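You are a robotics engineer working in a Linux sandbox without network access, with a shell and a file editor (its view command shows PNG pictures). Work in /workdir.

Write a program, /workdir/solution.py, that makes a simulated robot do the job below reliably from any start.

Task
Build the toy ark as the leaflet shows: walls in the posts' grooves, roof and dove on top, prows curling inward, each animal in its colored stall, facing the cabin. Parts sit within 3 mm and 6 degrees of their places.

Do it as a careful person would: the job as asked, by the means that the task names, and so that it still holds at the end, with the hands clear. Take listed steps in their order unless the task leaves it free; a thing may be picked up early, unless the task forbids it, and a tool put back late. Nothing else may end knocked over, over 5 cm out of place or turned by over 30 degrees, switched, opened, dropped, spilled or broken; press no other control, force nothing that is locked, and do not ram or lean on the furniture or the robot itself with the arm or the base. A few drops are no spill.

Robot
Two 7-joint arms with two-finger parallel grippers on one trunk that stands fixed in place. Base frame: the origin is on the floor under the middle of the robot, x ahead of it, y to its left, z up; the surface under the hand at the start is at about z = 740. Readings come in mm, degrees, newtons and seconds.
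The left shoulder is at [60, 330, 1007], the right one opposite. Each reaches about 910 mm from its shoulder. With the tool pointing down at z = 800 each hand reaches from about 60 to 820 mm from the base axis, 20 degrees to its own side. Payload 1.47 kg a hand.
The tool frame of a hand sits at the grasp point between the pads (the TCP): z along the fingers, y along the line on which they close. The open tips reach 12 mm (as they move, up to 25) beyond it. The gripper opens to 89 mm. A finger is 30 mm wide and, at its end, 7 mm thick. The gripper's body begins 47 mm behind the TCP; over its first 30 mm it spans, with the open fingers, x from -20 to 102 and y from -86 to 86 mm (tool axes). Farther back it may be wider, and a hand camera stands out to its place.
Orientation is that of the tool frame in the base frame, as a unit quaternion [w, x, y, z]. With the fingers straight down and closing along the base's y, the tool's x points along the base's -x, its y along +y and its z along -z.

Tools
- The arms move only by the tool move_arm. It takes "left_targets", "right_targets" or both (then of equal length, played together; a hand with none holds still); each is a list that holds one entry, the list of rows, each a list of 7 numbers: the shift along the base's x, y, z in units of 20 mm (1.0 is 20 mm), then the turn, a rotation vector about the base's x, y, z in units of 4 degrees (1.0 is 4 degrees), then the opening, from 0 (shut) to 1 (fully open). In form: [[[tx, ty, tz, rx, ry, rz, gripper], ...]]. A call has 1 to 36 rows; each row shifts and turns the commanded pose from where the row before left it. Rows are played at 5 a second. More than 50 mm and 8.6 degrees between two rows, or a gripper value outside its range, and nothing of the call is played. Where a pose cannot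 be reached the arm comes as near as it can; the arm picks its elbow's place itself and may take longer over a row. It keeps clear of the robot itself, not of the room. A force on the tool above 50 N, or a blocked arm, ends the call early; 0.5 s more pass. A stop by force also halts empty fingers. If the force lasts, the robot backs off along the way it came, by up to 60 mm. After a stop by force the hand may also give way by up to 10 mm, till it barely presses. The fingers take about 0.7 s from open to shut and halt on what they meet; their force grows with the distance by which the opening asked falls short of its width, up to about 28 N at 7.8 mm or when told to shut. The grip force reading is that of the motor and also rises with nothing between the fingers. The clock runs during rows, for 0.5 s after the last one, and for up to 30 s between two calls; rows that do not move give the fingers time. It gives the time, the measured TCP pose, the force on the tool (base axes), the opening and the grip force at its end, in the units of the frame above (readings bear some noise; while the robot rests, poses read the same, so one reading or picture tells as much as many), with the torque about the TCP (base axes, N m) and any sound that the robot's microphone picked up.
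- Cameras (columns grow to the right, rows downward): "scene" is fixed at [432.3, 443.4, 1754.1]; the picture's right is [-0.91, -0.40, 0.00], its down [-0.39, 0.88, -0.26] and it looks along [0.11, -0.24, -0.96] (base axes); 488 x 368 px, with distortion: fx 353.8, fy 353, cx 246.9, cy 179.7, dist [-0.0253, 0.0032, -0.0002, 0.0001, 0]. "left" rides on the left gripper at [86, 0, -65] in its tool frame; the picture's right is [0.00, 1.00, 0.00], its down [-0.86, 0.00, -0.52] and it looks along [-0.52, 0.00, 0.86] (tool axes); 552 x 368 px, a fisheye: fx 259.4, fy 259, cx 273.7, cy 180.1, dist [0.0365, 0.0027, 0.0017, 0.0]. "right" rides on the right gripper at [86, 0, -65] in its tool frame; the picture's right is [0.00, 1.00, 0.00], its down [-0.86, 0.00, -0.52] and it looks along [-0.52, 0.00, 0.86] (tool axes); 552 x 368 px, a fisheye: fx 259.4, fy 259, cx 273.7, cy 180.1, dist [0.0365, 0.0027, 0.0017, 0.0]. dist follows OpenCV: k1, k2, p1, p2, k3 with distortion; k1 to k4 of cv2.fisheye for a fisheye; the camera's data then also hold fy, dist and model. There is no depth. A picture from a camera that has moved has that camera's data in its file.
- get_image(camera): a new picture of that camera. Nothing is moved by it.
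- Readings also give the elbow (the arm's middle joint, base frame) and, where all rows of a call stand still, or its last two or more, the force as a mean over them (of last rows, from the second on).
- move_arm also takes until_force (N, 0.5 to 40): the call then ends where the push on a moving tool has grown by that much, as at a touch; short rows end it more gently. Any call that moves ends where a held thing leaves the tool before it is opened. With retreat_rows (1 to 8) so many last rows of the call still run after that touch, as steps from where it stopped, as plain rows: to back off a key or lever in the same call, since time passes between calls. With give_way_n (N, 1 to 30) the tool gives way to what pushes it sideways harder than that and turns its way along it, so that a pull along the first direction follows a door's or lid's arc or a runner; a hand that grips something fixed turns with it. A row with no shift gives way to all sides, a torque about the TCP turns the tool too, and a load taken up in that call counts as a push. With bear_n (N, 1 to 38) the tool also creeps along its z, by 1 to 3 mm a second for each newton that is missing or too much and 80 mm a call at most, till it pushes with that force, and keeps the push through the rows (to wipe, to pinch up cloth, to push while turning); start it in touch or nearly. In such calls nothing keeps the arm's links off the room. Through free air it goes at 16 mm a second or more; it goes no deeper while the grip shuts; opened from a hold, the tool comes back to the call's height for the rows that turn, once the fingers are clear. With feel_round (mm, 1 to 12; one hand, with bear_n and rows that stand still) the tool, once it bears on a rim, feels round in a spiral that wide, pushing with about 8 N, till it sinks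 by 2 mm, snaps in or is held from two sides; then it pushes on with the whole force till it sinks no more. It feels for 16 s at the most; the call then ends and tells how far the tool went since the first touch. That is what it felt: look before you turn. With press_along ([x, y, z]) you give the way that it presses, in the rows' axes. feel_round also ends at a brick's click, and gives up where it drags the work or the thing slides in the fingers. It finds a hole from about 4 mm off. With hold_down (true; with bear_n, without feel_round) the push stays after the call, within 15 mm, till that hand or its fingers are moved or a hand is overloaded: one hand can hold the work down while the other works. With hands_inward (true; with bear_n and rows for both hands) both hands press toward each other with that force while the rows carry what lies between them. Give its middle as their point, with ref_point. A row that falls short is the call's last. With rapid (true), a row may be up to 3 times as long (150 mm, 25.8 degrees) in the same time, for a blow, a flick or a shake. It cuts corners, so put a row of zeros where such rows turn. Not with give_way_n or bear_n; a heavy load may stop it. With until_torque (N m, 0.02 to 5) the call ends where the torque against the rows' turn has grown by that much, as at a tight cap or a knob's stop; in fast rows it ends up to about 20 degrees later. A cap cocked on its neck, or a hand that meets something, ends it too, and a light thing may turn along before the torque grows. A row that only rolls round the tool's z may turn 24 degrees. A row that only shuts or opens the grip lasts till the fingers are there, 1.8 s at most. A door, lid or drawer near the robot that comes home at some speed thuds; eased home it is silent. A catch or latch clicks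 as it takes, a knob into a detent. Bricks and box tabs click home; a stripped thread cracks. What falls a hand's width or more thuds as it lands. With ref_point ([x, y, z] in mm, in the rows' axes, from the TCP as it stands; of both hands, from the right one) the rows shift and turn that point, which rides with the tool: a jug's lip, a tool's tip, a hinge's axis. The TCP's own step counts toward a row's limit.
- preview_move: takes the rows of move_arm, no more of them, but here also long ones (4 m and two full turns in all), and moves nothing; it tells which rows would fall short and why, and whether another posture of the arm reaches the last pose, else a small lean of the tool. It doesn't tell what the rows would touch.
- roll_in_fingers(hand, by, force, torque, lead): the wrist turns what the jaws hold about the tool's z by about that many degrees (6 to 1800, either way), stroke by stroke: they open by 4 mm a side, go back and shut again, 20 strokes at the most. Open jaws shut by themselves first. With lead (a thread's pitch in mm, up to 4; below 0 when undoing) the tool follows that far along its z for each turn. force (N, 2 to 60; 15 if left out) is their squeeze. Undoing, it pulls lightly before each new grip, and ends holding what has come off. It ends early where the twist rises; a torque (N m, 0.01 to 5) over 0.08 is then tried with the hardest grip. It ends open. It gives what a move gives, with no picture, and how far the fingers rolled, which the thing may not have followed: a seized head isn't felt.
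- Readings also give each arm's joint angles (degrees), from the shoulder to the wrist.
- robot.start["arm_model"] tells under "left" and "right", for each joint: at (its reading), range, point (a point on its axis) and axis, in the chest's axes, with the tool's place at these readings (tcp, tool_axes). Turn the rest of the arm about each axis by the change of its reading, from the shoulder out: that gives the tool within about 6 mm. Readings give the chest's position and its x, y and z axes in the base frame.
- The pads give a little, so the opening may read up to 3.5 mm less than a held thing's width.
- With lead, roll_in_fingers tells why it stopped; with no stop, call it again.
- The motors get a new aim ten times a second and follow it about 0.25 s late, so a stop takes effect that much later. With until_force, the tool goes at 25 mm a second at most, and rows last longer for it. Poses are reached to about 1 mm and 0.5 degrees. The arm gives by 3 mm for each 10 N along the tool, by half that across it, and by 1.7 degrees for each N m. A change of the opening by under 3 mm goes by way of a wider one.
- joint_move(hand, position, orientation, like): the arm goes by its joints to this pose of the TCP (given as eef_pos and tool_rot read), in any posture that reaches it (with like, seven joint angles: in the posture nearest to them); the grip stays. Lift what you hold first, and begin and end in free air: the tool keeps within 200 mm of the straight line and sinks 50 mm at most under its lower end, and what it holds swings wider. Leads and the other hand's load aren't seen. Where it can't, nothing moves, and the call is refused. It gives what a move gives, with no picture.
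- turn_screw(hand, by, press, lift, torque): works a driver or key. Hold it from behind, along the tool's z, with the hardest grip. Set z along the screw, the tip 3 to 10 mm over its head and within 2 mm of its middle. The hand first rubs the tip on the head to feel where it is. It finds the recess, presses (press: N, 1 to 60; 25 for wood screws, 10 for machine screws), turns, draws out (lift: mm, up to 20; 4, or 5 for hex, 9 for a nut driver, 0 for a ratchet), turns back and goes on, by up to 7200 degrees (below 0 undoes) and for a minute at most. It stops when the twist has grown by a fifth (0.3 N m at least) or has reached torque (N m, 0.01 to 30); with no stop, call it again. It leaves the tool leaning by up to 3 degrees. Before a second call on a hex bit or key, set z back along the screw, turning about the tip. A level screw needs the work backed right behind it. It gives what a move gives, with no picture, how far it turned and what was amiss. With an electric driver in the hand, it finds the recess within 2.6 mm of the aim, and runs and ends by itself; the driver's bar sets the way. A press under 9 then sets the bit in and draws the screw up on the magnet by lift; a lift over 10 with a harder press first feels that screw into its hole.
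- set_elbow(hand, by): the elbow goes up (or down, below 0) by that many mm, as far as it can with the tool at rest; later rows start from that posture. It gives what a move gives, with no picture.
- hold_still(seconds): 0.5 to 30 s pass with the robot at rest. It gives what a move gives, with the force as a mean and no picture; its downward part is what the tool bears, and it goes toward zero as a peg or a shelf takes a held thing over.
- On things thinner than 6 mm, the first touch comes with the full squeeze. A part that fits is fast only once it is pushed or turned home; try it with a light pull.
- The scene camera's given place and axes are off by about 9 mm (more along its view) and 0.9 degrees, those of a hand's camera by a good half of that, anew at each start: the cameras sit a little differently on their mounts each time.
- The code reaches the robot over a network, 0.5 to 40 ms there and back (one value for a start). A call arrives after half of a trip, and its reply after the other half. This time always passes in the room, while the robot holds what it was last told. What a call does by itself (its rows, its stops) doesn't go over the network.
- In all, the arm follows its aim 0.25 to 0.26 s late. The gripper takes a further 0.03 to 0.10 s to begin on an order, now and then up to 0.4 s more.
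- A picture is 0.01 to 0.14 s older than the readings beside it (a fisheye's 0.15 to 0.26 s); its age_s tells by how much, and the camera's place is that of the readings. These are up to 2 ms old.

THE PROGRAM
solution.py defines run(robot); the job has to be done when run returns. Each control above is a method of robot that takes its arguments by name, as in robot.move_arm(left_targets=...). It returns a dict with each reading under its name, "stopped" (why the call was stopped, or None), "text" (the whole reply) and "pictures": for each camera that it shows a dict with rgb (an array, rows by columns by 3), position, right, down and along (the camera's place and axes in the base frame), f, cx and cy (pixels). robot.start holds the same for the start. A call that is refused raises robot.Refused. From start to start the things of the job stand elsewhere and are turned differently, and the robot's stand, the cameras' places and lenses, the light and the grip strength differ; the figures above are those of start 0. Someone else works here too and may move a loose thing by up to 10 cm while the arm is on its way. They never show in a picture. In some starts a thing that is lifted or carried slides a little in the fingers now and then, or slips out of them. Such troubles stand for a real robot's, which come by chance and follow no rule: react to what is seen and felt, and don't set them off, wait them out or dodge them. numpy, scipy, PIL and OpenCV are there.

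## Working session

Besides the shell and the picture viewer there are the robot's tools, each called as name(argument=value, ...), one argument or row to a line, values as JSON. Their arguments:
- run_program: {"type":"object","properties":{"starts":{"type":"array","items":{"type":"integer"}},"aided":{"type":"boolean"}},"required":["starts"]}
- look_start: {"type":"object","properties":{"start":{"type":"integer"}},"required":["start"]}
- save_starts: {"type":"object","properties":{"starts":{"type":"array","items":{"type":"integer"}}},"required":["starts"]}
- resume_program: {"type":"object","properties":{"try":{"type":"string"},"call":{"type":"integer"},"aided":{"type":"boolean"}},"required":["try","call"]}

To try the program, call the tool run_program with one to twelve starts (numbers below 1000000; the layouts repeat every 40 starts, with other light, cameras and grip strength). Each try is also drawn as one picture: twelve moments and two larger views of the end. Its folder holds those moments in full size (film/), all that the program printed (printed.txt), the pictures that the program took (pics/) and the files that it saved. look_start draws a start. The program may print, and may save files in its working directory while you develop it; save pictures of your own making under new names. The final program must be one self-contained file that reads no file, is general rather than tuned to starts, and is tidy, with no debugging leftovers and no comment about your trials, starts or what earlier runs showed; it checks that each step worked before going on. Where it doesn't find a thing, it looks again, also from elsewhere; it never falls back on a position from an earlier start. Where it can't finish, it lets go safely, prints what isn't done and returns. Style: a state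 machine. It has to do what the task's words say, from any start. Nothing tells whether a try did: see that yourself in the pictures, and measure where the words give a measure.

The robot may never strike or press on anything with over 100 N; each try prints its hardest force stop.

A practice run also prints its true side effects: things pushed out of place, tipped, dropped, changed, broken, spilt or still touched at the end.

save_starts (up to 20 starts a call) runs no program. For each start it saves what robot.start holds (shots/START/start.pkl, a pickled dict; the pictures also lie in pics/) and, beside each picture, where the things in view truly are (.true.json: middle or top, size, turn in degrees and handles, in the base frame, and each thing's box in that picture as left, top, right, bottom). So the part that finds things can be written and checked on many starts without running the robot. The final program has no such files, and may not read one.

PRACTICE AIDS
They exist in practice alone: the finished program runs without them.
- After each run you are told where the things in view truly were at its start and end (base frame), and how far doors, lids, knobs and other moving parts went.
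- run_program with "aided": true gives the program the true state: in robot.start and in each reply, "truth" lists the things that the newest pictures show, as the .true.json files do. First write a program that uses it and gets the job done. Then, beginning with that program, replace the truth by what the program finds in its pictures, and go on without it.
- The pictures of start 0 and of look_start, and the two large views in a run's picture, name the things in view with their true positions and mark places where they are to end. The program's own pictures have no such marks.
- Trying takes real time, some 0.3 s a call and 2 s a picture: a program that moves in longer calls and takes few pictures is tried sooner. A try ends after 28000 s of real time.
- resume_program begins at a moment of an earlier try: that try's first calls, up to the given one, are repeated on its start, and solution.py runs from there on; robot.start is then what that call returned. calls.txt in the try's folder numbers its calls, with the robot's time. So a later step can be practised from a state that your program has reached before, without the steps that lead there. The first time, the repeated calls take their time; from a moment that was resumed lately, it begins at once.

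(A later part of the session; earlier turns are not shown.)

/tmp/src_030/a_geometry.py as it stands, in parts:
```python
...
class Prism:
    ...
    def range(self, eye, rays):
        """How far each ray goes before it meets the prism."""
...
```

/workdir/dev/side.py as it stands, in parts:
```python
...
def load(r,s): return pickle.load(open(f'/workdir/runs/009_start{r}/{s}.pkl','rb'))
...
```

run_program(
  starts=[100,101,102,103,104,105,106,107,108,109,110,111],
)

```text
start 100: the program ran to its end; ended at 1917 s after 1085 calls; force stops 0; side effects: none; picture: runs/030_start100/film.png
truly, at the start (base frame, mm): ark hull middle [722.0, 169.0, 767.0], turned -90.0 degrees; grooved post middle [478.0, 546.0, 783.0], turned -90.0 degrees; grooved post middle [628.0, 470.0, 783.0], turned 9.0 degrees; grooved post middle [501.0, 482.0, 783.0], turned 34.0 degrees; grooved post middle [619.0, 360.0, 783.0], turned 118.0 degrees; door wall middle [725.0, 446.0, 782.0], turned 0.0 degrees; window wall middle [725.0, 522.0, 782.0], turned 0.0 degrees; end wall middle [725.0, 484.0, 782.0], turned 0.0 degrees; end wall middle [725.0, 408.0, 782.0], turned 0.0 degrees; ark roof middle [783.0, -146.0, 765.0], turned -113.0 degrees; curled prow middle [537.0, -199.0, 781.0], turned -90.0 degrees; curled prow middle [653.0, -199.0, 781.0], turned -90.0 degrees; wooden dove middle [501.0, -266.0, 765.0], turned -175.0 degrees; wooden sheep middle [500.0, 360.0, 759.0], turned -9.0 degrees; wooden sheep middle [536.0, -131.0, 759.0], turned -166.0 degrees; wooden giraffe middle [534.0, 423.0, 780.0], turned 71.0 degrees
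truly, at the end (base frame, mm): ark hull middle [699.0, 165.0, 767.0], turned -90.0 degrees; grooved post middle [735.0, 221.0, 823.0], turned 0.0 degrees; grooved post middle [663.0, 110.0, 823.0], turned 180.0 degrees; grooved post middle [663.0, 221.0, 823.0], turned 90.0 degrees; door wall middle [663.0, 166.0, 830.0], turned -90.0 degrees; end wall middle [699.0, 221.0, 830.0], turned 0.0 degrees; ark roof middle [698.0, 167.0, 883.0], turned -90.0 degrees; curled prow middle [700.0, -20.0, 815.0], turned -89.0 degrees; curled prow middle [698.0, 352.0, 815.0], turned 91.0 degrees; wooden dove middle [699.0, 167.0, 919.0], turned -90.0 degrees; wooden sheep middle [720.0, 308.0, 806.0], turned -90.0 degrees; wooden sheep middle [678.0, 309.0, 806.0], turned -90.0 degrees; wooden giraffe middle [677.0, 261.0, 827.0], turned -90.0 degrees; wooden giraffe middle [720.0, 260.0, 827.0], turned -90.0 degrees; wooden elephant middle [679.0, 70.0, 811.0], turned 90.0 degrees; wooden lion middle [721.0, 22.0, 810.0], turned 91.0 degrees
transport: the left arm was stopped (left hand): the held thing left the tool; the commanded pose is now the measured one
release: the giraffe is not seen where it was
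pick: the left arm was stopped in row 12 (left hand): the held thing left the tool; the commanded pose is now the measured one
The ark is built.

start 101: the program ran to its end; ended at 1862 s after 1082 calls; force stops 0; side effects: none; picture: runs/030_start101/film.png
truly, at the start (base frame, mm): ark hull middle [711.0, 33.0, 767.0], turned -86.0 degrees; grooved post middle [481.0, 413.0, 783.0], turned -116.0 degrees; grooved post middle [547.0, 232.0, 783.0], turned 11.0 degrees; grooved post middle [525.0, 446.0, 783.0], turned -25.0 degrees; grooved post middle [505.0, 293.0, 783.0], turned 115.0 degrees; door wall middle [675.0, 346.0, 782.0], turned 0.0 degrees; window wall middle [675.0, 422.0, 782.0], turned 0.0 degrees; end wall middle [675.0, 384.0, 782.0], turned 0.0 degrees; end wall middle [675.0, 308.0, 782.0], turned 0.0 degrees; ark roof middle [787.0, -275.0, 765.0], turned 178.0 degrees; curled prow middle [487.0, -299.0, 781.0], turned -90.0 degrees; curled prow middle [603.0, -299.0, 781.0], turned -90.0 degrees; wooden dove middle [636.0, -238.0, 765.0], turned -5.0 degrees; wooden sheep middle [550.0, 114.0, 759.0], turned -77.0 degrees; wooden sheep middle [524.0, -368.0, 759.0], turned -178.0 degrees; wooden giraffe middle [542.0, -52.0, 780.0], turned 20.0 degrees
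truly, at the end (base frame, mm): ark hull middle [692.0, 30.0, 767.0], turned -89.0 degrees; grooved post middle [656.0, -26.0, 823.0], turned -180.0 degrees; grooved post middle [727.0, 85.0, 823.0], turned 1.0 degrees; grooved post middle [655.0, 85.0, 823.0], turned 91.0 degrees; door wall middle [655.0, 30.0, 830.0], turned -89.0 degrees; ark roof middle [692.0, 29.0, 883.0], turned -90.0 degrees; curled prow middle [690.0, 215.0, 815.0], turned 91.0 degrees; curled prow middle [694.0, -157.0, 815.0], turned -89.0 degrees; wooden dove middle [692.0, 29.0, 919.0], turned -90.0 degrees; wooden sheep middle [712.0, 173.0, 806.0], turned -89.0 degrees; wooden sheep middle [670.0, 172.0, 806.0], turned -89.0 degrees; wooden giraffe middle [670.0, 125.0, 827.0], turned -90.0 degrees; wooden giraffe middle [712.0, 125.0, 827.0], turned -90.0 degrees; wooden elephant middle [672.0, -66.0, 811.0], turned 91.0 degrees; wooden elephant middle [714.0, -66.0, 811.0], turned 90.0 degrees; wooden lion middle [672.0, -114.0, 810.0], turned 91.0 degrees
transport: the right arm was stopped (right hand): the held thing left the tool; the commanded pose is now the measured one
measure: the left arm was stopped in row 1 (right hand): the held thing left the tool; the commanded pose is now the measured one
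The ark is built.

start 102: the program ran to its end; ended at 1394 s after 803 calls; force stops 0; side effects: none; picture: runs/030_start102/film.png
truly, at the start (base frame, mm): ark hull middle [743.0, -29.0, 767.0], turned 76.0 degrees; grooved post middle [622.0, 239.0, 783.0], turned -102.0 degrees; grooved post middle [491.0, 280.0, 783.0], turned 22.0 degrees; grooved post middle [632.0, 304.0, 783.0], turned 2.0 degrees; grooved post middle [560.0, 290.0, 783.0], turned 91.0 degrees; door wall middle [725.0, 246.0, 782.0], turned 0.0 degrees; window wall middle [725.0, 322.0, 782.0], turned 0.0 degrees; end wall middle [725.0, 284.0, 782.0], turned 0.0 degrees; end wall middle [725.0, 208.0, 782.0], turned 0.0 degrees; ark roof middle [881.0, -385.0, 765.0], turned 173.0 degrees; curled prow middle [537.0, -399.0, 781.0], turned -90.0 degrees; curled prow middle [653.0, -399.0, 781.0], turned -90.0 degrees; wooden dove middle [584.0, -447.0, 746.0], turned -58.0 degrees; wooden sheep middle [556.0, 142.0, 759.0], turned -124.0 degrees; wooden sheep middle [515.0, -104.0, 759.0], turned 108.0 degrees; wooden giraffe middle [520.0, 26.0, 780.0], turned 84.0 degrees
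truly, at the end (base frame, mm): ark hull middle [686.0, -25.0, 767.0], turned 93.0 degrees; grooved post middle [720.0, 32.0, 823.0], turned 3.0 degrees; grooved post middle [648.0, 29.0, 823.0], turned 93.0 degrees; grooved post middle [653.0, -82.0, 823.0], turned -177.0 degrees; window wall middle [651.0, -26.0, 830.0], turned -87.0 degrees; ark roof middle [687.0, -26.0, 883.0], turned -87.0 degrees; curled prow middle [678.0, 160.0, 815.0], turned 93.0 degrees; curled prow middle [695.0, -210.0, 815.0], turned -88.0 degrees; wooden dove middle [687.0, -26.0, 919.0], turned 94.0 degrees; wooden sheep middle [714.0, -167.0, 806.0], turned 93.0 degrees; wooden sheep middle [671.0, -169.0, 806.0], turned 93.0 degrees; wooden giraffe middle [712.0, -119.0, 827.0], turned 93.0 degrees; wooden giraffe middle [670.0, -120.0, 827.0], turned 92.0 degrees; wooden elephant middle [661.0, 70.0, 811.0], turned -87.0 degrees; wooden elephant middle [703.0, 72.0, 811.0], turned -88.0 degrees; wooden lion middle [659.0, 117.0, 810.0], turned -88.0 degrees
The ark is built.

start 103: the program ran to its end; ended at 1804 s after 999 calls; force stops 0; side effects: none; picture: runs/030_start103/film.png
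truly, at the start (base frame, mm): ark hull middle [681.0, -28.0, 767.0], turned -92.0 degrees; grooved post middle [466.0, 337.0, 783.0], turned -74.0 degrees; grooved post middle [549.0, 203.0, 783.0], turned 8.0 degrees; grooved post middle [576.0, 272.0, 783.0], turned 7.0 degrees; grooved post middle [491.0, 283.0, 783.0], turned 66.0 degrees; door wall middle [675.0, 246.0, 782.0], turned 0.0 degrees; window wall middle [675.0, 322.0, 782.0], turned 0.0 degrees; end wall middle [675.0, 284.0, 782.0], turned 0.0 degrees; end wall middle [675.0, 208.0, 782.0], turned 0.0 degrees; ark roof middle [750.0, -406.0, 765.0], turned 11.0 degrees; curled prow middle [487.0, -399.0, 781.0], turned -90.0 degrees; curled prow middle [603.0, -399.0, 781.0], turned -90.0 degrees; wooden dove middle [456.0, -247.0, 765.0], turned 114.0 degrees; wooden sheep middle [450.0, 136.0, 759.0], turned 101.0 degrees; wooden sheep middle [544.0, -271.0, 759.0], turned 141.0 degrees; wooden giraffe middle [448.0, 225.0, 780.0], turned -167.0 degrees
truly, at the end (base frame, mm): ark hull middle [682.0, -30.0, 767.0], turned -91.0 degrees; grooved post middle [720.0, 24.0, 823.0], turned -2.0 degrees; grooved post middle [717.0, -86.0, 823.0], turned -91.0 degrees; grooved post middle [644.0, -85.0, 823.0], turned 178.0 degrees; grooved post middle [647.0, 26.0, 823.0], turned 88.0 degrees; door wall middle [646.0, -29.0, 830.0], turned -92.0 degrees; end wall middle [681.0, -85.0, 830.0], turned -1.0 degrees; ark roof middle [682.0, -32.0, 883.0], turned 89.0 degrees; curled prow middle [687.0, 155.0, 815.0], turned 89.0 degrees; curled prow middle [678.0, -216.0, 815.0], turned -91.0 degrees; wooden dove middle [683.0, -31.0, 919.0], turned -92.0 degrees; wooden sheep middle [665.0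, 114.0, 806.0], turned -91.0 degrees; wooden sheep middle [707.0, 112.0, 806.0], turned -92.0 degrees; wooden giraffe middle [664.0, 65.0, 827.0], turned -92.0 degrees; wooden giraffe middle [706.0, 64.0, 827.0], turned -91.0 degrees; wooden elephant middle [659.0, -125.0, 811.0], turned 88.0 degrees
pick: the left arm was stopped in row 13 (left hand): the held thing left the tool; the commanded pose is now the measured one
transport: the left arm was stopped (left hand): the held thing left the tool; the commanded pose is now the measured one
The ark is built.

start 104: the program ran to its end; ended at 1763 s after 985 calls; force stops 0; side effects: none; picture: runs/030_start104/film.png
truly, at the start (base frame, mm): ark hull middle [716.0, -37.0, 767.0], turned -87.0 degrees; grooved post middle [508.0, 228.0, 783.0], turned -94.0 degrees; grooved post middle [578.0, 215.0, 783.0], turned -10.0 degrees; grooved post middle [454.0, 319.0, 783.0], turned -21.0 degrees; grooved post middle [572.0, 171.0, 783.0], turned 87.0 degrees; door wall middle [675.0, 246.0, 782.0], turned 0.0 degrees; window wall middle [675.0, 322.0, 782.0], turned 0.0 degrees; end wall middle [675.0, 284.0, 782.0], turned 0.0 degrees; end wall middle [675.0, 208.0, 782.0], turned 0.0 degrees; ark roof middle [748.0, -328.0, 765.0], turned -170.0 degrees; curled prow middle [487.0, -399.0, 781.0], turned -90.0 degrees; curled prow middle [603.0, -399.0, 781.0], turned -90.0 degrees; wooden dove middle [569.0, -273.0, 765.0], turned -99.0 degrees; wooden sheep middle [506.0, -124.0, 759.0], turned -71.0 degrees; wooden sheep middle [460.0, -179.0, 759.0], turned 7.0 degrees; wooden giraffe middle [432.0, 125.0, 780.0], turned -90.0 degrees
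truly, at the end (base frame, mm): ark hull middle [679.0, -39.0, 767.0], turned -91.0 degrees; grooved post middle [643.0, 17.0, 823.0], turned 89.0 degrees; grooved post middle [716.0, 15.0, 823.0], turned -1.0 degrees; grooved post middle [641.0, -93.0, 823.0], turned 179.0 degrees; door wall middle [642.0, -39.0, 830.0], turned -92.0 degrees; end wall middle [679.0, 16.0, 830.0], turned -1.0 degrees; ark roof middle [680.0, -39.0, 883.0], turned -91.0 degrees; curled prow middle [683.0, 147.0, 815.0], turned 89.0 degrees; curled prow middle [675.0, -225.0, 815.0], turned -91.0 degrees; wooden dove middle [680.0, -39.0, 919.0], turned -91.0 degrees; wooden sheep middle [486.0, -321.0, 760.0], turned -101.0 degrees; wooden sheep middle [703.0, 104.0, 806.0], turned -92.0 degrees; wooden giraffe middle [660.0, 57.0, 827.0], turned -92.0 degrees; wooden giraffe middle [701.0, 56.0, 827.0], turned -91.0 degrees; wooden elephant middle [655.0, -134.0, 811.0], turned 89.0 degrees; wooden elephant middle [698.0, -134.0, 811.0], turned 89.0 degrees
transport: the left arm was stopped in row 4 (left hand): the held thing left the tool; the commanded pose is now the measured one
transport: the left arm was stopped (left hand): the held thing left the tool; the commanded pose is now the measured one
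transport: the left arm was stopped (left hand): the held thing left the tool; the commanded pose is now the measured one
Not done: 1 x sheep

start 105: the program ran to its end; ended at 1278 s after 735 calls; force stops 0; side effects: none; picture: runs/030_start105/film.png
truly, at the start (base frame, mm): ark hull middle [707.0, -33.0, 767.0], turned -93.0 degrees; grooved post middle [442.0, 209.0, 783.0], turned -63.0 degrees; grooved post middle [443.0, 275.0, 783.0], turned 21.0 degrees; grooved post middle [524.0, 305.0, 783.0], turned -18.0 degrees; grooved post middle [520.0, 266.0, 783.0], turned 98.0 degrees; door wall middle [675.0, 246.0, 782.0], turned 0.0 degrees; window wall middle [675.0, 322.0, 782.0], turned 0.0 degrees; end wall middle [675.0, 284.0, 782.0], turned 0.0 degrees; end wall middle [675.0, 208.0, 782.0], turned 0.0 degrees; ark roof middle [705.0, -362.0, 765.0], turned 111.0 degrees; curled prow middle [487.0, -399.0, 781.0], turned -90.0 degrees; curled prow middle [603.0, -399.0, 781.0], turned -90.0 degrees; wooden dove middle [601.0, -356.0, 765.0], turned 105.0 degrees; wooden sheep middle [529.0, 149.0, 759.0], turned 115.0 degrees; wooden sheep middle [545.0, -243.0, 759.0], turned -3.0 degrees; wooden giraffe middle [535.0, -8.0, 780.0], turned -126.0 degrees
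truly, at the end (base frame, mm): ark hull middle [682.0, -32.0, 767.0], turned -87.0 degrees; grooved post middle [716.0, 24.0, 823.0], turned 3.0 degrees; grooved post middle [643.0, 21.0, 823.0], turned 93.0 degrees; grooved post middle [649.0, -89.0, 823.0], turned -177.0 degrees; door wall middle [646.0, -34.0, 830.0], turned -87.0 degrees; ark roof middle [683.0, -32.0, 883.0], turned -88.0 degrees; curled prow middle [674.0, 153.0, 815.0], turned 93.0 degrees; curled prow middle [690.0, -218.0, 815.0], turned -88.0 degrees; wooden dove middle [683.0, -32.0, 919.0], turned -88.0 degrees; wooden sheep middle [697.0, 111.0, 806.0], turned -88.0 degrees; wooden sheep middle [655.0, 109.0, 806.0], turned -87.0 degrees; wooden giraffe middle [698.0, 64.0, 827.0], turned -88.0 degrees; wooden giraffe middle [657.0, 62.0, 827.0], turned -87.0 degrees; wooden elephant middle [666.0, -129.0, 811.0], turned 93.0 degrees; wooden elephant middle [707.0, -126.0, 811.0], turned 93.0 degrees; wooden lion middle [668.0, -177.0, 810.0], turned 92.0 degrees
The ark is built.

start 106: the program ran to its end; ended at 1234 s after 681 calls; force stops 0; side effects: none; picture: runs/030_start106/film.png
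truly, at the start (base frame, mm): ark hull middle [684.0, 38.0, 767.0], turned 84.0 degrees; grooved post middle [578.0, 398.0, 783.0], turned -63.0 degrees; grooved post middle [478.0, 391.0, 783.0], turned -7.0 degrees; grooved post middle [568.0, 444.0, 783.0], turned 5.0 degrees; grooved post middle [464.0, 282.0, 783.0], turned 65.0 degrees; door wall middle [675.0, 346.0, 782.0], turned 0.0 degrees; window wall middle [675.0, 422.0, 782.0], turned 0.0 degrees; end wall middle [675.0, 384.0, 782.0], turned 0.0 degrees; end wall middle [675.0, 308.0, 782.0], turned 0.0 degrees; ark roof middle [831.0, -304.0, 765.0], turned -74.0 degrees; curled prow middle [487.0, -299.0, 781.0], turned -90.0 degrees; curled prow middle [603.0, -299.0, 781.0], turned -90.0 degrees; wooden dove middle [551.0, -101.0, 765.0], turned -53.0 degrees; wooden sheep middle [804.0, 315.0, 759.0], turned -145.0 degrees; wooden sheep middle [476.0, -367.0, 759.0], turned -57.0 degrees; wooden giraffe middle [540.0, -43.0, 780.0], turned 123.0 degrees
truly, at the end (base frame, mm): ark hull middle [684.0, 38.0, 767.0], turned 84.0 degrees; grooved post middle [643.0, -13.0, 823.0], turned 174.0 degrees; grooved post middle [654.0, 96.0, 823.0], turned 84.0 degrees; grooved post middle [725.0, 89.0, 823.0], turned -6.0 degrees; window wall middle [649.0, 41.0, 830.0], turned 84.0 degrees; end wall middle [690.0, 92.0, 830.0], turned 174.0 degrees; ark roof middle [684.0, 38.0, 883.0], turned 84.0 degrees; curled prow middle [703.0, 223.0, 815.0], turned 84.0 degrees; curled prow middle [666.0, -148.0, 815.0], turned -96.0 degrees; wooden dove middle [684.0, 38.0, 919.0], turned 84.0 degrees; wooden sheep middle [691.0, -107.0, 806.0], turned 84.0 degrees; wooden sheep middle [648.0, -103.0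, 806.0], turned 84.0 degrees; wooden giraffe middle [654.0, -55.0, 827.0], turned 84.0 degrees; wooden elephant middle [672.0, 135.0, 811.0], turned -96.0 degrees; wooden elephant middle [714.0, 131.0, 811.0], turned -96.0 degrees; wooden lion middle [678.0, 183.0, 810.0], turned -96.0 degrees
The ark is built.

start 107: the program ran to its end; ended at 1181 s after 662 calls; force stops 0; side effects: none; picture: runs/030_start107/film.png
truly, at the start (base frame, mm): ark hull middle [688.0, 2.0, 767.0], turned -86.0 degrees; grooved post middle [572.0, 282.0, 783.0], turned -93.0 degrees; grooved post middle [444.0, 227.0, 783.0], turned 7.0 degrees; grooved post middle [439.0, 348.0, 783.0], turned -12.0 degrees; grooved post middle [527.0, 367.0, 783.0], turned 61.0 degrees; door wall middle [675.0, 296.0, 782.0], turned 0.0 degrees; window wall middle [675.0, 372.0, 782.0], turned 0.0 degrees; end wall middle [675.0, 334.0, 782.0], turned 0.0 degrees; end wall middle [675.0, 258.0, 782.0], turned 0.0 degrees; ark roof middle [762.0, -305.0, 765.0], turned 19.0 degrees; curled prow middle [487.0, -349.0, 781.0], turned -90.0 degrees; curled prow middle [603.0, -349.0, 781.0], turned -90.0 degrees; wooden dove middle [635.0, -248.0, 765.0], turned 161.0 degrees; wooden sheep middle [446.0, 4.0, 759.0], turned -68.0 degrees; wooden sheep middle [433.0, -216.0, 759.0], turned 77.0 degrees; wooden giraffe middle [518.0, 317.0, 780.0], turned 15.0 degrees
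truly, at the end (base frame, mm): ark hull middle [688.0, 1.0, 767.0], turned -85.0 degrees; grooved post middle [647.0, 53.0, 823.0], turned 95.0 degrees; grooved post middle [719.0, 59.0, 823.0], turned 5.0 degrees; grooved post middle [656.0, -56.0, 823.0], turned -176.0 degrees; door wall middle [652.0, -2.0, 830.0], turned -85.0 degrees; end wall middle [684.0, 57.0, 830.0], turned 5.0 degrees; ark roof middle [688.0, 0.0, 883.0], turned 94.0 degrees; curled prow middle [672.0, 186.0, 815.0], turned 95.0 degrees; curled prow middle [703.0, -184.0, 815.0], turned -85.0 degrees; wooden dove middle [688.0, 0.0, 919.0], turned -85.0 degrees; wooden sheep middle [697.0, 145.0, 806.0], turned -86.0 degrees; wooden sheep middle [655.0, 142.0, 806.0], turned -85.0 degrees; wooden giraffe middle [701.0, 97.0, 827.0], turned -85.0 degrees; wooden giraffe middle [659.0, 95.0, 827.0], turned -85.0 degrees; wooden elephant middle [717.0, -93.0, 811.0], turned 95.0 degrees; wooden elephant middle [675.0, -96.0, 811.0], turned 95.0 degrees
The ark is built.

start 108: the program ran to its end; ended at 1314 s after 742 calls; force stops 0; side effects: none; picture: runs/030_start108/film.png
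truly, at the start (base frame, mm): ark hull middle [676.0, -6.0, 767.0], turned 89.0 degrees; grooved post middle [473.0, 444.0, 783.0], turned -112.0 degrees; grooved post middle [567.0, 325.0, 783.0], turned -27.0 degrees; grooved post middle [538.0, 424.0, 783.0], turned 20.0 degrees; grooved post middle [463.0, 288.0, 783.0], turned 99.0 degrees; door wall middle [675.0, 346.0, 782.0], turned 0.0 degrees; window wall middle [675.0, 422.0, 782.0], turned 0.0 degrees; end wall middle [675.0, 384.0, 782.0], turned 0.0 degrees; end wall middle [675.0, 308.0, 782.0], turned 0.0 degrees; ark roof middle [695.0, -292.0, 765.0], turned 90.0 degrees; curled prow middle [487.0, -299.0, 781.0], turned -90.0 degrees; curled prow middle [603.0, -299.0, 781.0], turned -90.0 degrees; wooden dove middle [473.0, -366.0, 765.0], turned -147.0 degrees; wooden sheep middle [547.0, 145.0, 759.0], turned 94.0 degrees; wooden sheep middle [562.0, -81.0, 759.0], turned 167.0 degrees; wooden giraffe middle [476.0, 12.0, 780.0], turned -4.0 degrees
truly, at the end (base frame, mm): ark hull middle [679.0, -5.0, 767.0], turned 88.0 degrees; grooved post middle [641.0, -59.0, 823.0], turned 178.0 degrees; grooved post middle [716.0, 49.0, 823.0], turned -2.0 degrees; grooved post middle [644.0, 51.0, 823.0], turned 88.0 degrees; window wall middle [643.0, -4.0, 830.0], turned 88.0 degrees; end wall middle [680.0, 50.0, 830.0], turned 179.0 degrees; ark roof middle [680.0, -5.0, 883.0], turned -91.0 degrees; curled prow middle [673.0, -191.0, 815.0], turned -92.0 degrees; curled prow middle [684.0, 181.0, 815.0], turned 89.0 degrees; wooden dove middle [680.0, -5.0, 919.0], turned 88.0 degrees; wooden sheep middle [654.0, -147.0, 806.0], turned 88.0 degrees; wooden sheep middle [696.0, -148.0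, 806.0], turned 89.0 degrees; wooden giraffe middle [697.0, -101.0, 827.0], turned 88.0 degrees; wooden giraffe middle [655.0, -99.0, 827.0], turned 88.0 degrees; wooden elephant middle [661.0, 90.0, 811.0], turned -92.0 degrees; wooden elephant middle [702.0, 89.0, 811.0], turned -91.0 degrees
transport: the left arm was stopped in row 11 (left hand): the force on the tool changed by as much as was asked; the commanded pose now lies on the row's line, as far along as the tool got
transport: the left arm was stopped in row 11 (left hand): the force on the tool changed by as much as was asked; the commanded pose now lies on the row's line, as far along as the tool got
transport: the left arm was stopped in row 3 (left hand): the held thing left the tool; the commanded pose is now the measured one
The ark is built.

start 109: the program ran to its end; ended at 1205 s after 665 calls; force stops 0; side effects: none; picture: runs/030_start109/film.png
truly, at the start (base frame, mm): ark hull middle [690.0, 71.0, 767.0], turned -90.0 degrees; grooved post middle [438.0, 489.0, 783.0], turned -76.0 degrees; grooved post middle [576.0, 477.0, 783.0], turned -6.0 degrees; grooved post middle [477.0, 405.0, 783.0], turned 12.0 degrees; grooved post middle [565.0, 346.0, 783.0], turned 80.0 degrees; door wall middle [675.0, 396.0, 782.0], turned 0.0 degrees; window wall middle [675.0, 472.0, 782.0], turned 0.0 degrees; end wall middle [675.0, 434.0, 782.0], turned 0.0 degrees; end wall middle [675.0, 358.0, 782.0], turned 0.0 degrees; ark roof middle [794.0, -250.0, 765.0], turned 167.0 degrees; curled prow middle [487.0, -249.0, 781.0], turned -90.0 degrees; curled prow middle [603.0, -249.0, 781.0], turned -90.0 degrees; wooden dove middle [581.0, -130.0, 765.0], turned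 30.0 degrees; wooden sheep middle [550.0, 269.0, 759.0], turned 79.0 degrees; wooden sheep middle [545.0, -307.0, 759.0], turned 151.0 degrees; wooden giraffe middle [563.0, 400.0, 780.0], turned 115.0 degrees
truly, at the end (base frame, mm): ark hull middle [691.0, 70.0, 767.0], turned -90.0 degrees; grooved post middle [727.0, 125.0, 823.0], turned 0.0 degrees; grooved post middle [655.0, 125.0, 823.0], turned 90.0 degrees; grooved post middle [655.0, 15.0, 823.0], turned 180.0 degrees; door wall middle [656.0, 70.0, 830.0], turned -90.0 degrees; ark roof middle [691.0, 70.0, 883.0], turned -90.0 degrees; curled prow middle [692.0, -116.0, 815.0], turned -90.0 degrees; curled prow middle [691.0, 256.0, 815.0], turned 90.0 degrees; wooden dove middle [691.0, 71.0, 919.0], turned -90.0 degrees; wooden sheep middle [712.0, 213.0, 806.0], turned -90.0 degrees; wooden sheep middle [670.0, 213.0, 806.0], turned -90.0 degrees; wooden giraffe middle [712.0, 165.0, 827.0], turned -90.0 degrees; wooden giraffe middle [671.0, 166.0, 827.0], turned -90.0 degrees; wooden elephant middle [671.0, -25.0, 811.0], turned 90.0 degrees; wooden elephant middle [712.0, -26.0, 811.0], turned 90.0 degrees; wooden lion middle [670.0, -73.0, 810.0], turned 90.0 degrees
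The ark is built.

start 110: the program ran to its end; ended at 1537 s after 871 calls; force stops 0; side effects: ark lion1 on the floor; picture: runs/030_start110/film.png
truly, at the start (base frame, mm): ark hull middle [677.0, 98.0, 767.0], turned 78.0 degrees; grooved post middle [570.0, 399.0, 783.0], turned -90.0 degrees; grooved post middle [440.0, 352.0, 783.0], turned -28.0 degrees; grooved post middle [482.0, 475.0, 783.0], turned 35.0 degrees; grooved post middle [563.0, 477.0, 783.0], turned 99.0 degrees; door wall middle [675.0, 396.0, 782.0], turned 0.0 degrees; window wall middle [675.0, 472.0, 782.0], turned 0.0 degrees; end wall middle [675.0, 434.0, 782.0], turned 0.0 degrees; end wall middle [675.0, 358.0, 782.0], turned 0.0 degrees; ark roof middle [743.0, -226.0, 765.0], turned 29.0 degrees; curled prow middle [487.0, -249.0, 781.0], turned -90.0 degrees; curled prow middle [603.0, -249.0, 781.0], turned -90.0 degrees; wooden dove middle [515.0, -312.0, 765.0], turned -65.0 degrees; wooden sheep middle [796.0, 376.0, 759.0], turned -159.0 degrees; wooden sheep middle [442.0, 291.0, 759.0], turned 65.0 degrees; wooden giraffe middle [471.0, -160.0, 780.0], turned -3.0 degrees
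truly, at the end (base frame, mm): ark hull middle [659.0, 101.0, 767.0], turned 88.0 degrees; grooved post middle [625.0, 157.0, 823.0], turned 88.0 degrees; grooved post middle [697.0, 155.0, 823.0], turned -2.0 degrees; grooved post middle [621.0, 47.0, 823.0], turned 178.0 degrees; window wall middle [623.0, 103.0, 830.0], turned 88.0 degrees; end wall middle [661.0, 156.0, 830.0], turned 178.0 degrees; ark roof middle [660.0, 101.0, 883.0], turned 89.0 degrees; curled prow middle [665.0, 287.0, 815.0], turned 88.0 degrees; curled prow middle [654.0, -85.0, 815.0], turned -92.0 degrees; wooden dove middle [660.0, 101.0, 919.0], turned 89.0 degrees; wooden sheep middle [676.0, -43.0, 806.0], turned 88.0 degrees; wooden sheep middle [634.0, -41.0, 806.0], turned 88.0 degrees; wooden giraffe middle [636.0, 7.0, 827.0], turned 88.0 degrees; wooden elephant middle [684.0, 196.0, 811.0], turned -92.0 degrees; wooden elephant middle [642.0, 197.0, 811.0], turned -92.0 degrees; wooden lion middle [643.0, 245.0, 810.0], turned -92.0 degrees
measure: the right arm was stopped (left hand): the held thing left the tool; the commanded pose is now the measured one
approach: the lion is not seen where it was
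Not done: 1 x lion

start 111: the program ran to its end; ended at 1368 s after 794 calls; force stops 0; side effects: none; picture: runs/030_start111/film.png
truly, at the start (base frame, mm): ark hull middle [716.0, 14.0, 767.0], turned -95.0 degrees; grooved post middle [457.0, 399.0, 783.0], turned -90.0 degrees; grooved post middle [512.0, 267.0, 783.0], turned 16.0 degrees; grooved post middle [495.0, 363.0, 783.0], turned 23.0 degrees; grooved post middle [525.0, 201.0, 783.0], turned 76.0 degrees; door wall middle [675.0, 296.0, 782.0], turned 0.0 degrees; window wall middle [675.0, 372.0, 782.0], turned 0.0 degrees; end wall middle [675.0, 334.0, 782.0], turned 0.0 degrees; end wall middle [675.0, 258.0, 782.0], turned 0.0 degrees; ark roof middle [735.0, -341.0, 765.0], turned -166.0 degrees; curled prow middle [487.0, -349.0, 781.0], turned -90.0 degrees; curled prow middle [603.0, -349.0, 781.0], turned -90.0 degrees; wooden dove middle [569.0, -379.0, 765.0], turned -114.0 degrees; wooden sheep middle [512.0, 140.0, 759.0], turned 112.0 degrees; wooden sheep middle [852.0, -209.0, 759.0], turned -165.0 degrees; wooden giraffe middle [582.0, 149.0, 780.0], turned 61.0 degrees
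truly, at the end (base frame, mm): ark hull middle [696.0, 15.0, 767.0], turned -90.0 degrees; grooved post middle [660.0, -40.0, 823.0], turned 180.0 degrees; grooved post middle [733.0, 70.0, 823.0], turned 0.0 degrees; grooved post middle [660.0, 70.0, 823.0], turned 89.0 degrees; grooved post middle [732.0, -40.0, 823.0], turned -90.0 degrees; door wall middle [660.0, 15.0, 830.0], turned -90.0 degrees; ark roof middle [697.0, 16.0, 883.0], turned -90.0 degrees; curled prow middle [696.0, -171.0, 815.0], turned -90.0 degrees; curled prow middle [697.0, 201.0, 815.0], turned 90.0 degrees; wooden dove middle [698.0, 16.0, 919.0], turned -90.0 degrees; wooden sheep middle [676.0, 158.0, 806.0], turned -90.0 degrees; wooden sheep middle [718.0, 158.0, 806.0], turned -90.0 degrees; wooden giraffe middle [718.0, 110.0, 827.0], turned -90.0 degrees; wooden giraffe middle [676.0, 110.0, 827.0], turned -90.0 degrees; wooden elephant middle [674.0, -80.0, 811.0], turned 90.0 degrees; wooden elephant middle [717.0, -81.0, 811.0], turned 90.0 degrees
The ark is built.
```

```bash
cd /workdir; ls runs/030_start104 | head; ls runs/030_start104/pics | wc -l; ls runs/030_start104/pics | tail -5; head -c 1500 runs/030_start104/calls.txt; echo; grep -n -i "left the tool" runs/030_start104/calls.txt runs/030_start110/calls.txt | cut -c1-250; cat runs/030_start104/pics/$(ls runs/030_start104/pics | grep json | tail -1)
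```

```text
calls.txt
film
film.png
pics
printed.txt
solution.py
312
978_right.png
984_right.json
984_right.png
993_right.json
993_right.png
1 3.1 s joint_move
2 6.4 s joint_move
3 7.4 s hold_still
4 7.4 s get_image
5 8.8 s joint_move
6 9.8 s hold_still
7 9.9 s get_image
8 12.7 s joint_move
9 13.7 s hold_still
10 13.8 s get_image
11 16.0 s joint_move
12 17.1 s hold_still
13 17.1 s get_image
14 22.1 s joint_move
15 23.2 s hold_still
16 23.2 s get_image
17 26.2 s joint_move
18 27.2 s hold_still
19 27.3 s get_image
20 29.9 s joint_move
21 31.4 s joint_move
22 32.5 s hold_still
23 32.5 s get_image
24 33.9 s joint_move
25 34.9 s hold_still
26 34.9 s get_image
27 37.7 s joint_move
28 38.8 s hold_still
29 38.8 s get_image
30 40.9 s joint_move
31 42.0 s hold_still
32 42.0 s get_image
33 47.0 s joint_move
34 48.1 s hold_still
35 48.1 s get_image
36 51.1 s joint_move
37 52.1 s hold_still
38 52.2 s get_image
39 58.2 s joint_move
40 60.7 s move_arm
41 61.8 s hold_still
42 61.8 s get_image
43 62.8 s move_arm
44 65.2 s joint_move
45 67.6 s move_arm
46 68.6 s hold_still
47 68.7 s get_image
48 69.8 s move_arm
49 73.9 s joint_move
50 76.2 s move_arm
51 77.3 s hold_still
52 77.3 s get_image
53 78.4 s move_arm
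54 81.2 s joint_move
55 83.2 s move_arm
56 84.2 s hold_still
57 84.3 s get_image
58 85.0 s move_arm
59 87.2 s joint_move
60 90.3 s joint_move
61 93.5 s move_arm
62 94.5 s hold_still
63 94.6 s get_image
64 95.6 s move_arm
65 98.0 s joint_move
66 100.4 s move_arm
67 101.4 s hold_still
68 101.4 s get_image
69 102.4 s move_arm
70 106.5 s joint_move
71 108.8 s move_arm
72 109.9 s hold_still
73 109.9 s get_image
74 110.9 s move_arm

{"position": [682.0, 29.3, 1091.7], "right": [0.9997, -0.0154, -0.0188], "down": [-0.0084, -0.9452, 0.3264], "along": [-0.0228, -0.3262, -0.945], "f": 259.4, "cx": 273.7, "cy": 180.1, "fy": 259.0, "dist": [0.0365, 0.0027, 0.0017, 0.0], "model": "fisheye", "age_s": 0.243}
```

View /workdir/runs/030_start104/film.png

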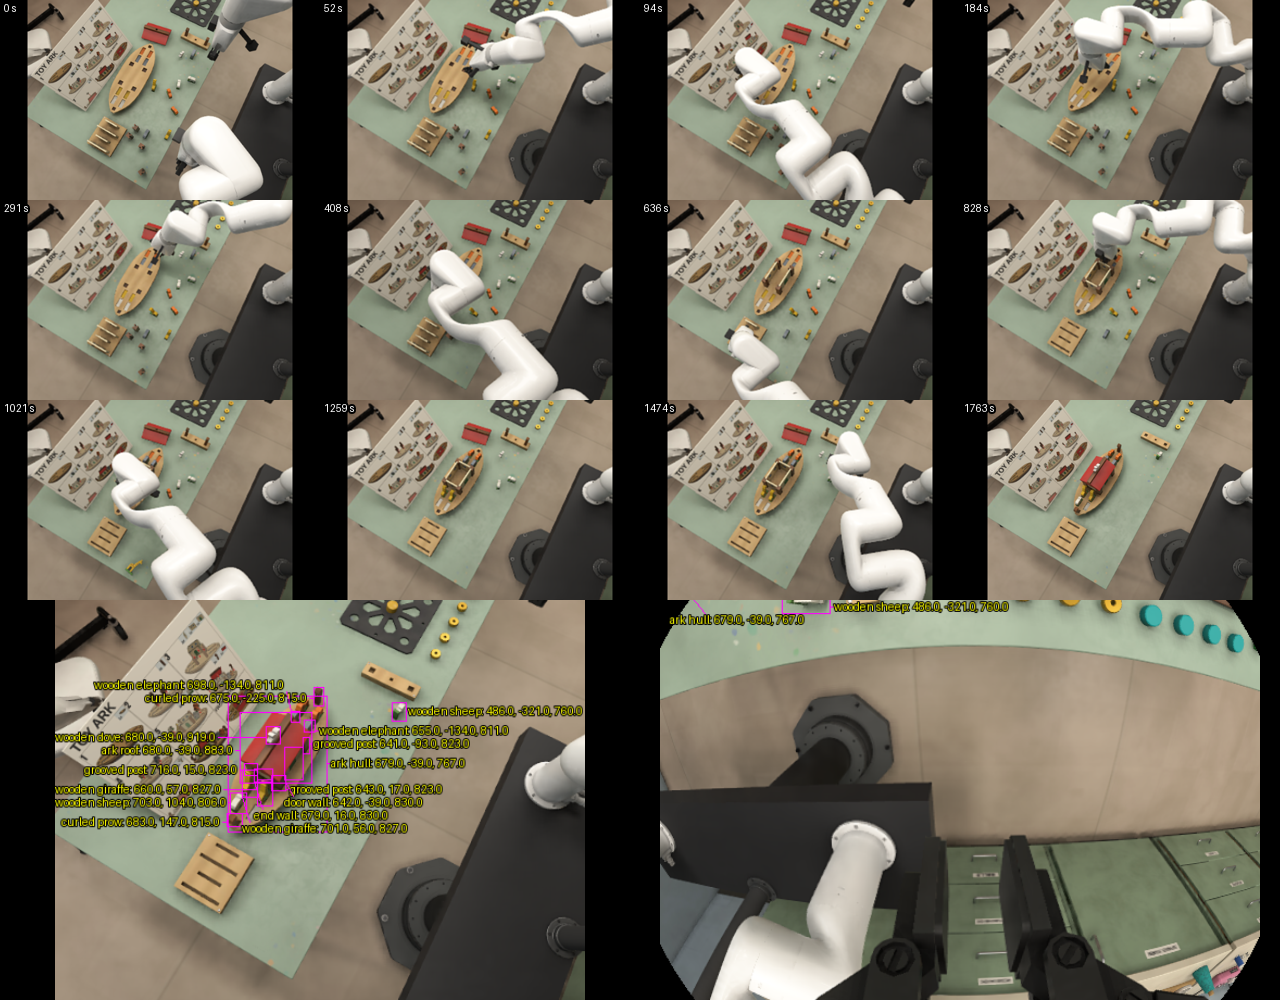

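```bash
cd /workdir && cat > /tmp/sheet.py <<'EOF'
import sys,glob,json,cv2,numpy as np
run,lo,hi=sys.argv[1],int(sys.argv[2]),int(sys.argv[3]); step=int(sys.argv[4]) if len(sys.argv)>4 else 1
fs=sorted((int(f.split('/')[-1].split('_')[0]),f) for f in glob.glob(f'/workdir/runs/{run}/pics/*.png'))
fs=[x for x in fs if lo<=x[0]<=hi][::step][:20]; ims=[]
for n,f in fs:
    j=json.load(open(f[:-3]+'json')); im=cv2.imread(f); k=1 if len(fs)<=6 else .75 if len(fs)<=12 else .6
    im=cv2.resize(im,None,fx=k,fy=k,interpolation=cv2.INTER_AREA); cv2.putText(im,f"{n} {f.split('_')[-1][0]} {np.round(j['position']).astype(int)}",(4,14),0,.45,(0,255,255),1); ims.append(im)
c=2 if len(fs)<=6 else 3 if len(fs)<=12 else 4
while len(ims)%c: ims.append(ims[0]*0)
cv2.imwrite('/workdir/view/a.png',np.vstack([np.hstack(ims[i:i+c]) for i in range(0,len(ims),c)]))
EOF
awk '$2>1250 && $2<1520 && $4=="get_image"{printf "%s:%s ",$1,$2}' runs/030_start104/calls.txt; echo; ls runs/030_start104/pics | grep png | sort -n | tr '\n' ' ' | tail -c 900; python /tmp/sheet.py 030_start104 735 860
```

```text
700:1252.1 707:1270.0 721:1295.1 726:1302.2 731:1309.5 736:1316.0 741:1329.7 744:1332.2 747:1336.0 750:1339.1 753:1344.7 756:1348.8 760:1354.3 763:1356.8 766:1360.7 769:1363.7 772:1369.3 775:1373.4 779:1393.9 782:1396.3 785:1400.2 788:1407.7 791:1412.3 794:1416.4 798:1422.8 801:1425.2 804:1429.2 807:1436.6 810:1441.2 813:1445.3 819:1476.5 828:1496.3 837:1508.8 
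ht.png 664_right.png 671_left.png 679_left.png 685_left.png 691_left.png 701_left.png 710_left.png 717_right.png 726_right.png 737_right.png 743_right.png 752_right.png 762_right.png 770_left.png 784_right.png 789_right.png 794_right.png 799_right.png 805_left.png 808_left.png 811_left.png 814_left.png 817_left.png 820_left.png 824_right.png 827_right.png 830_right.png 833_right.png 836_right.png 839_right.png 843_left.png 846_left.png 850_left.png 853_left.png 856_left.png 859_left.png 863_right.png 866_right.png 869_right.png 872_right.png 875_right.png 878_right.png 885_left.png 894_left.png 903_left.png 910_right.png 919_right.png 929_right.png 935_right.png 944_right.png 953_right.png 959_right.png 968_right.png 978_right.png 984_right.png 993_right.png 1003_right.png 1009_left.png 1014_left.png 1019_left.png 1024_left.png 1031_right.png 1036_right.png 1041_right.png 1046_right.png 
```

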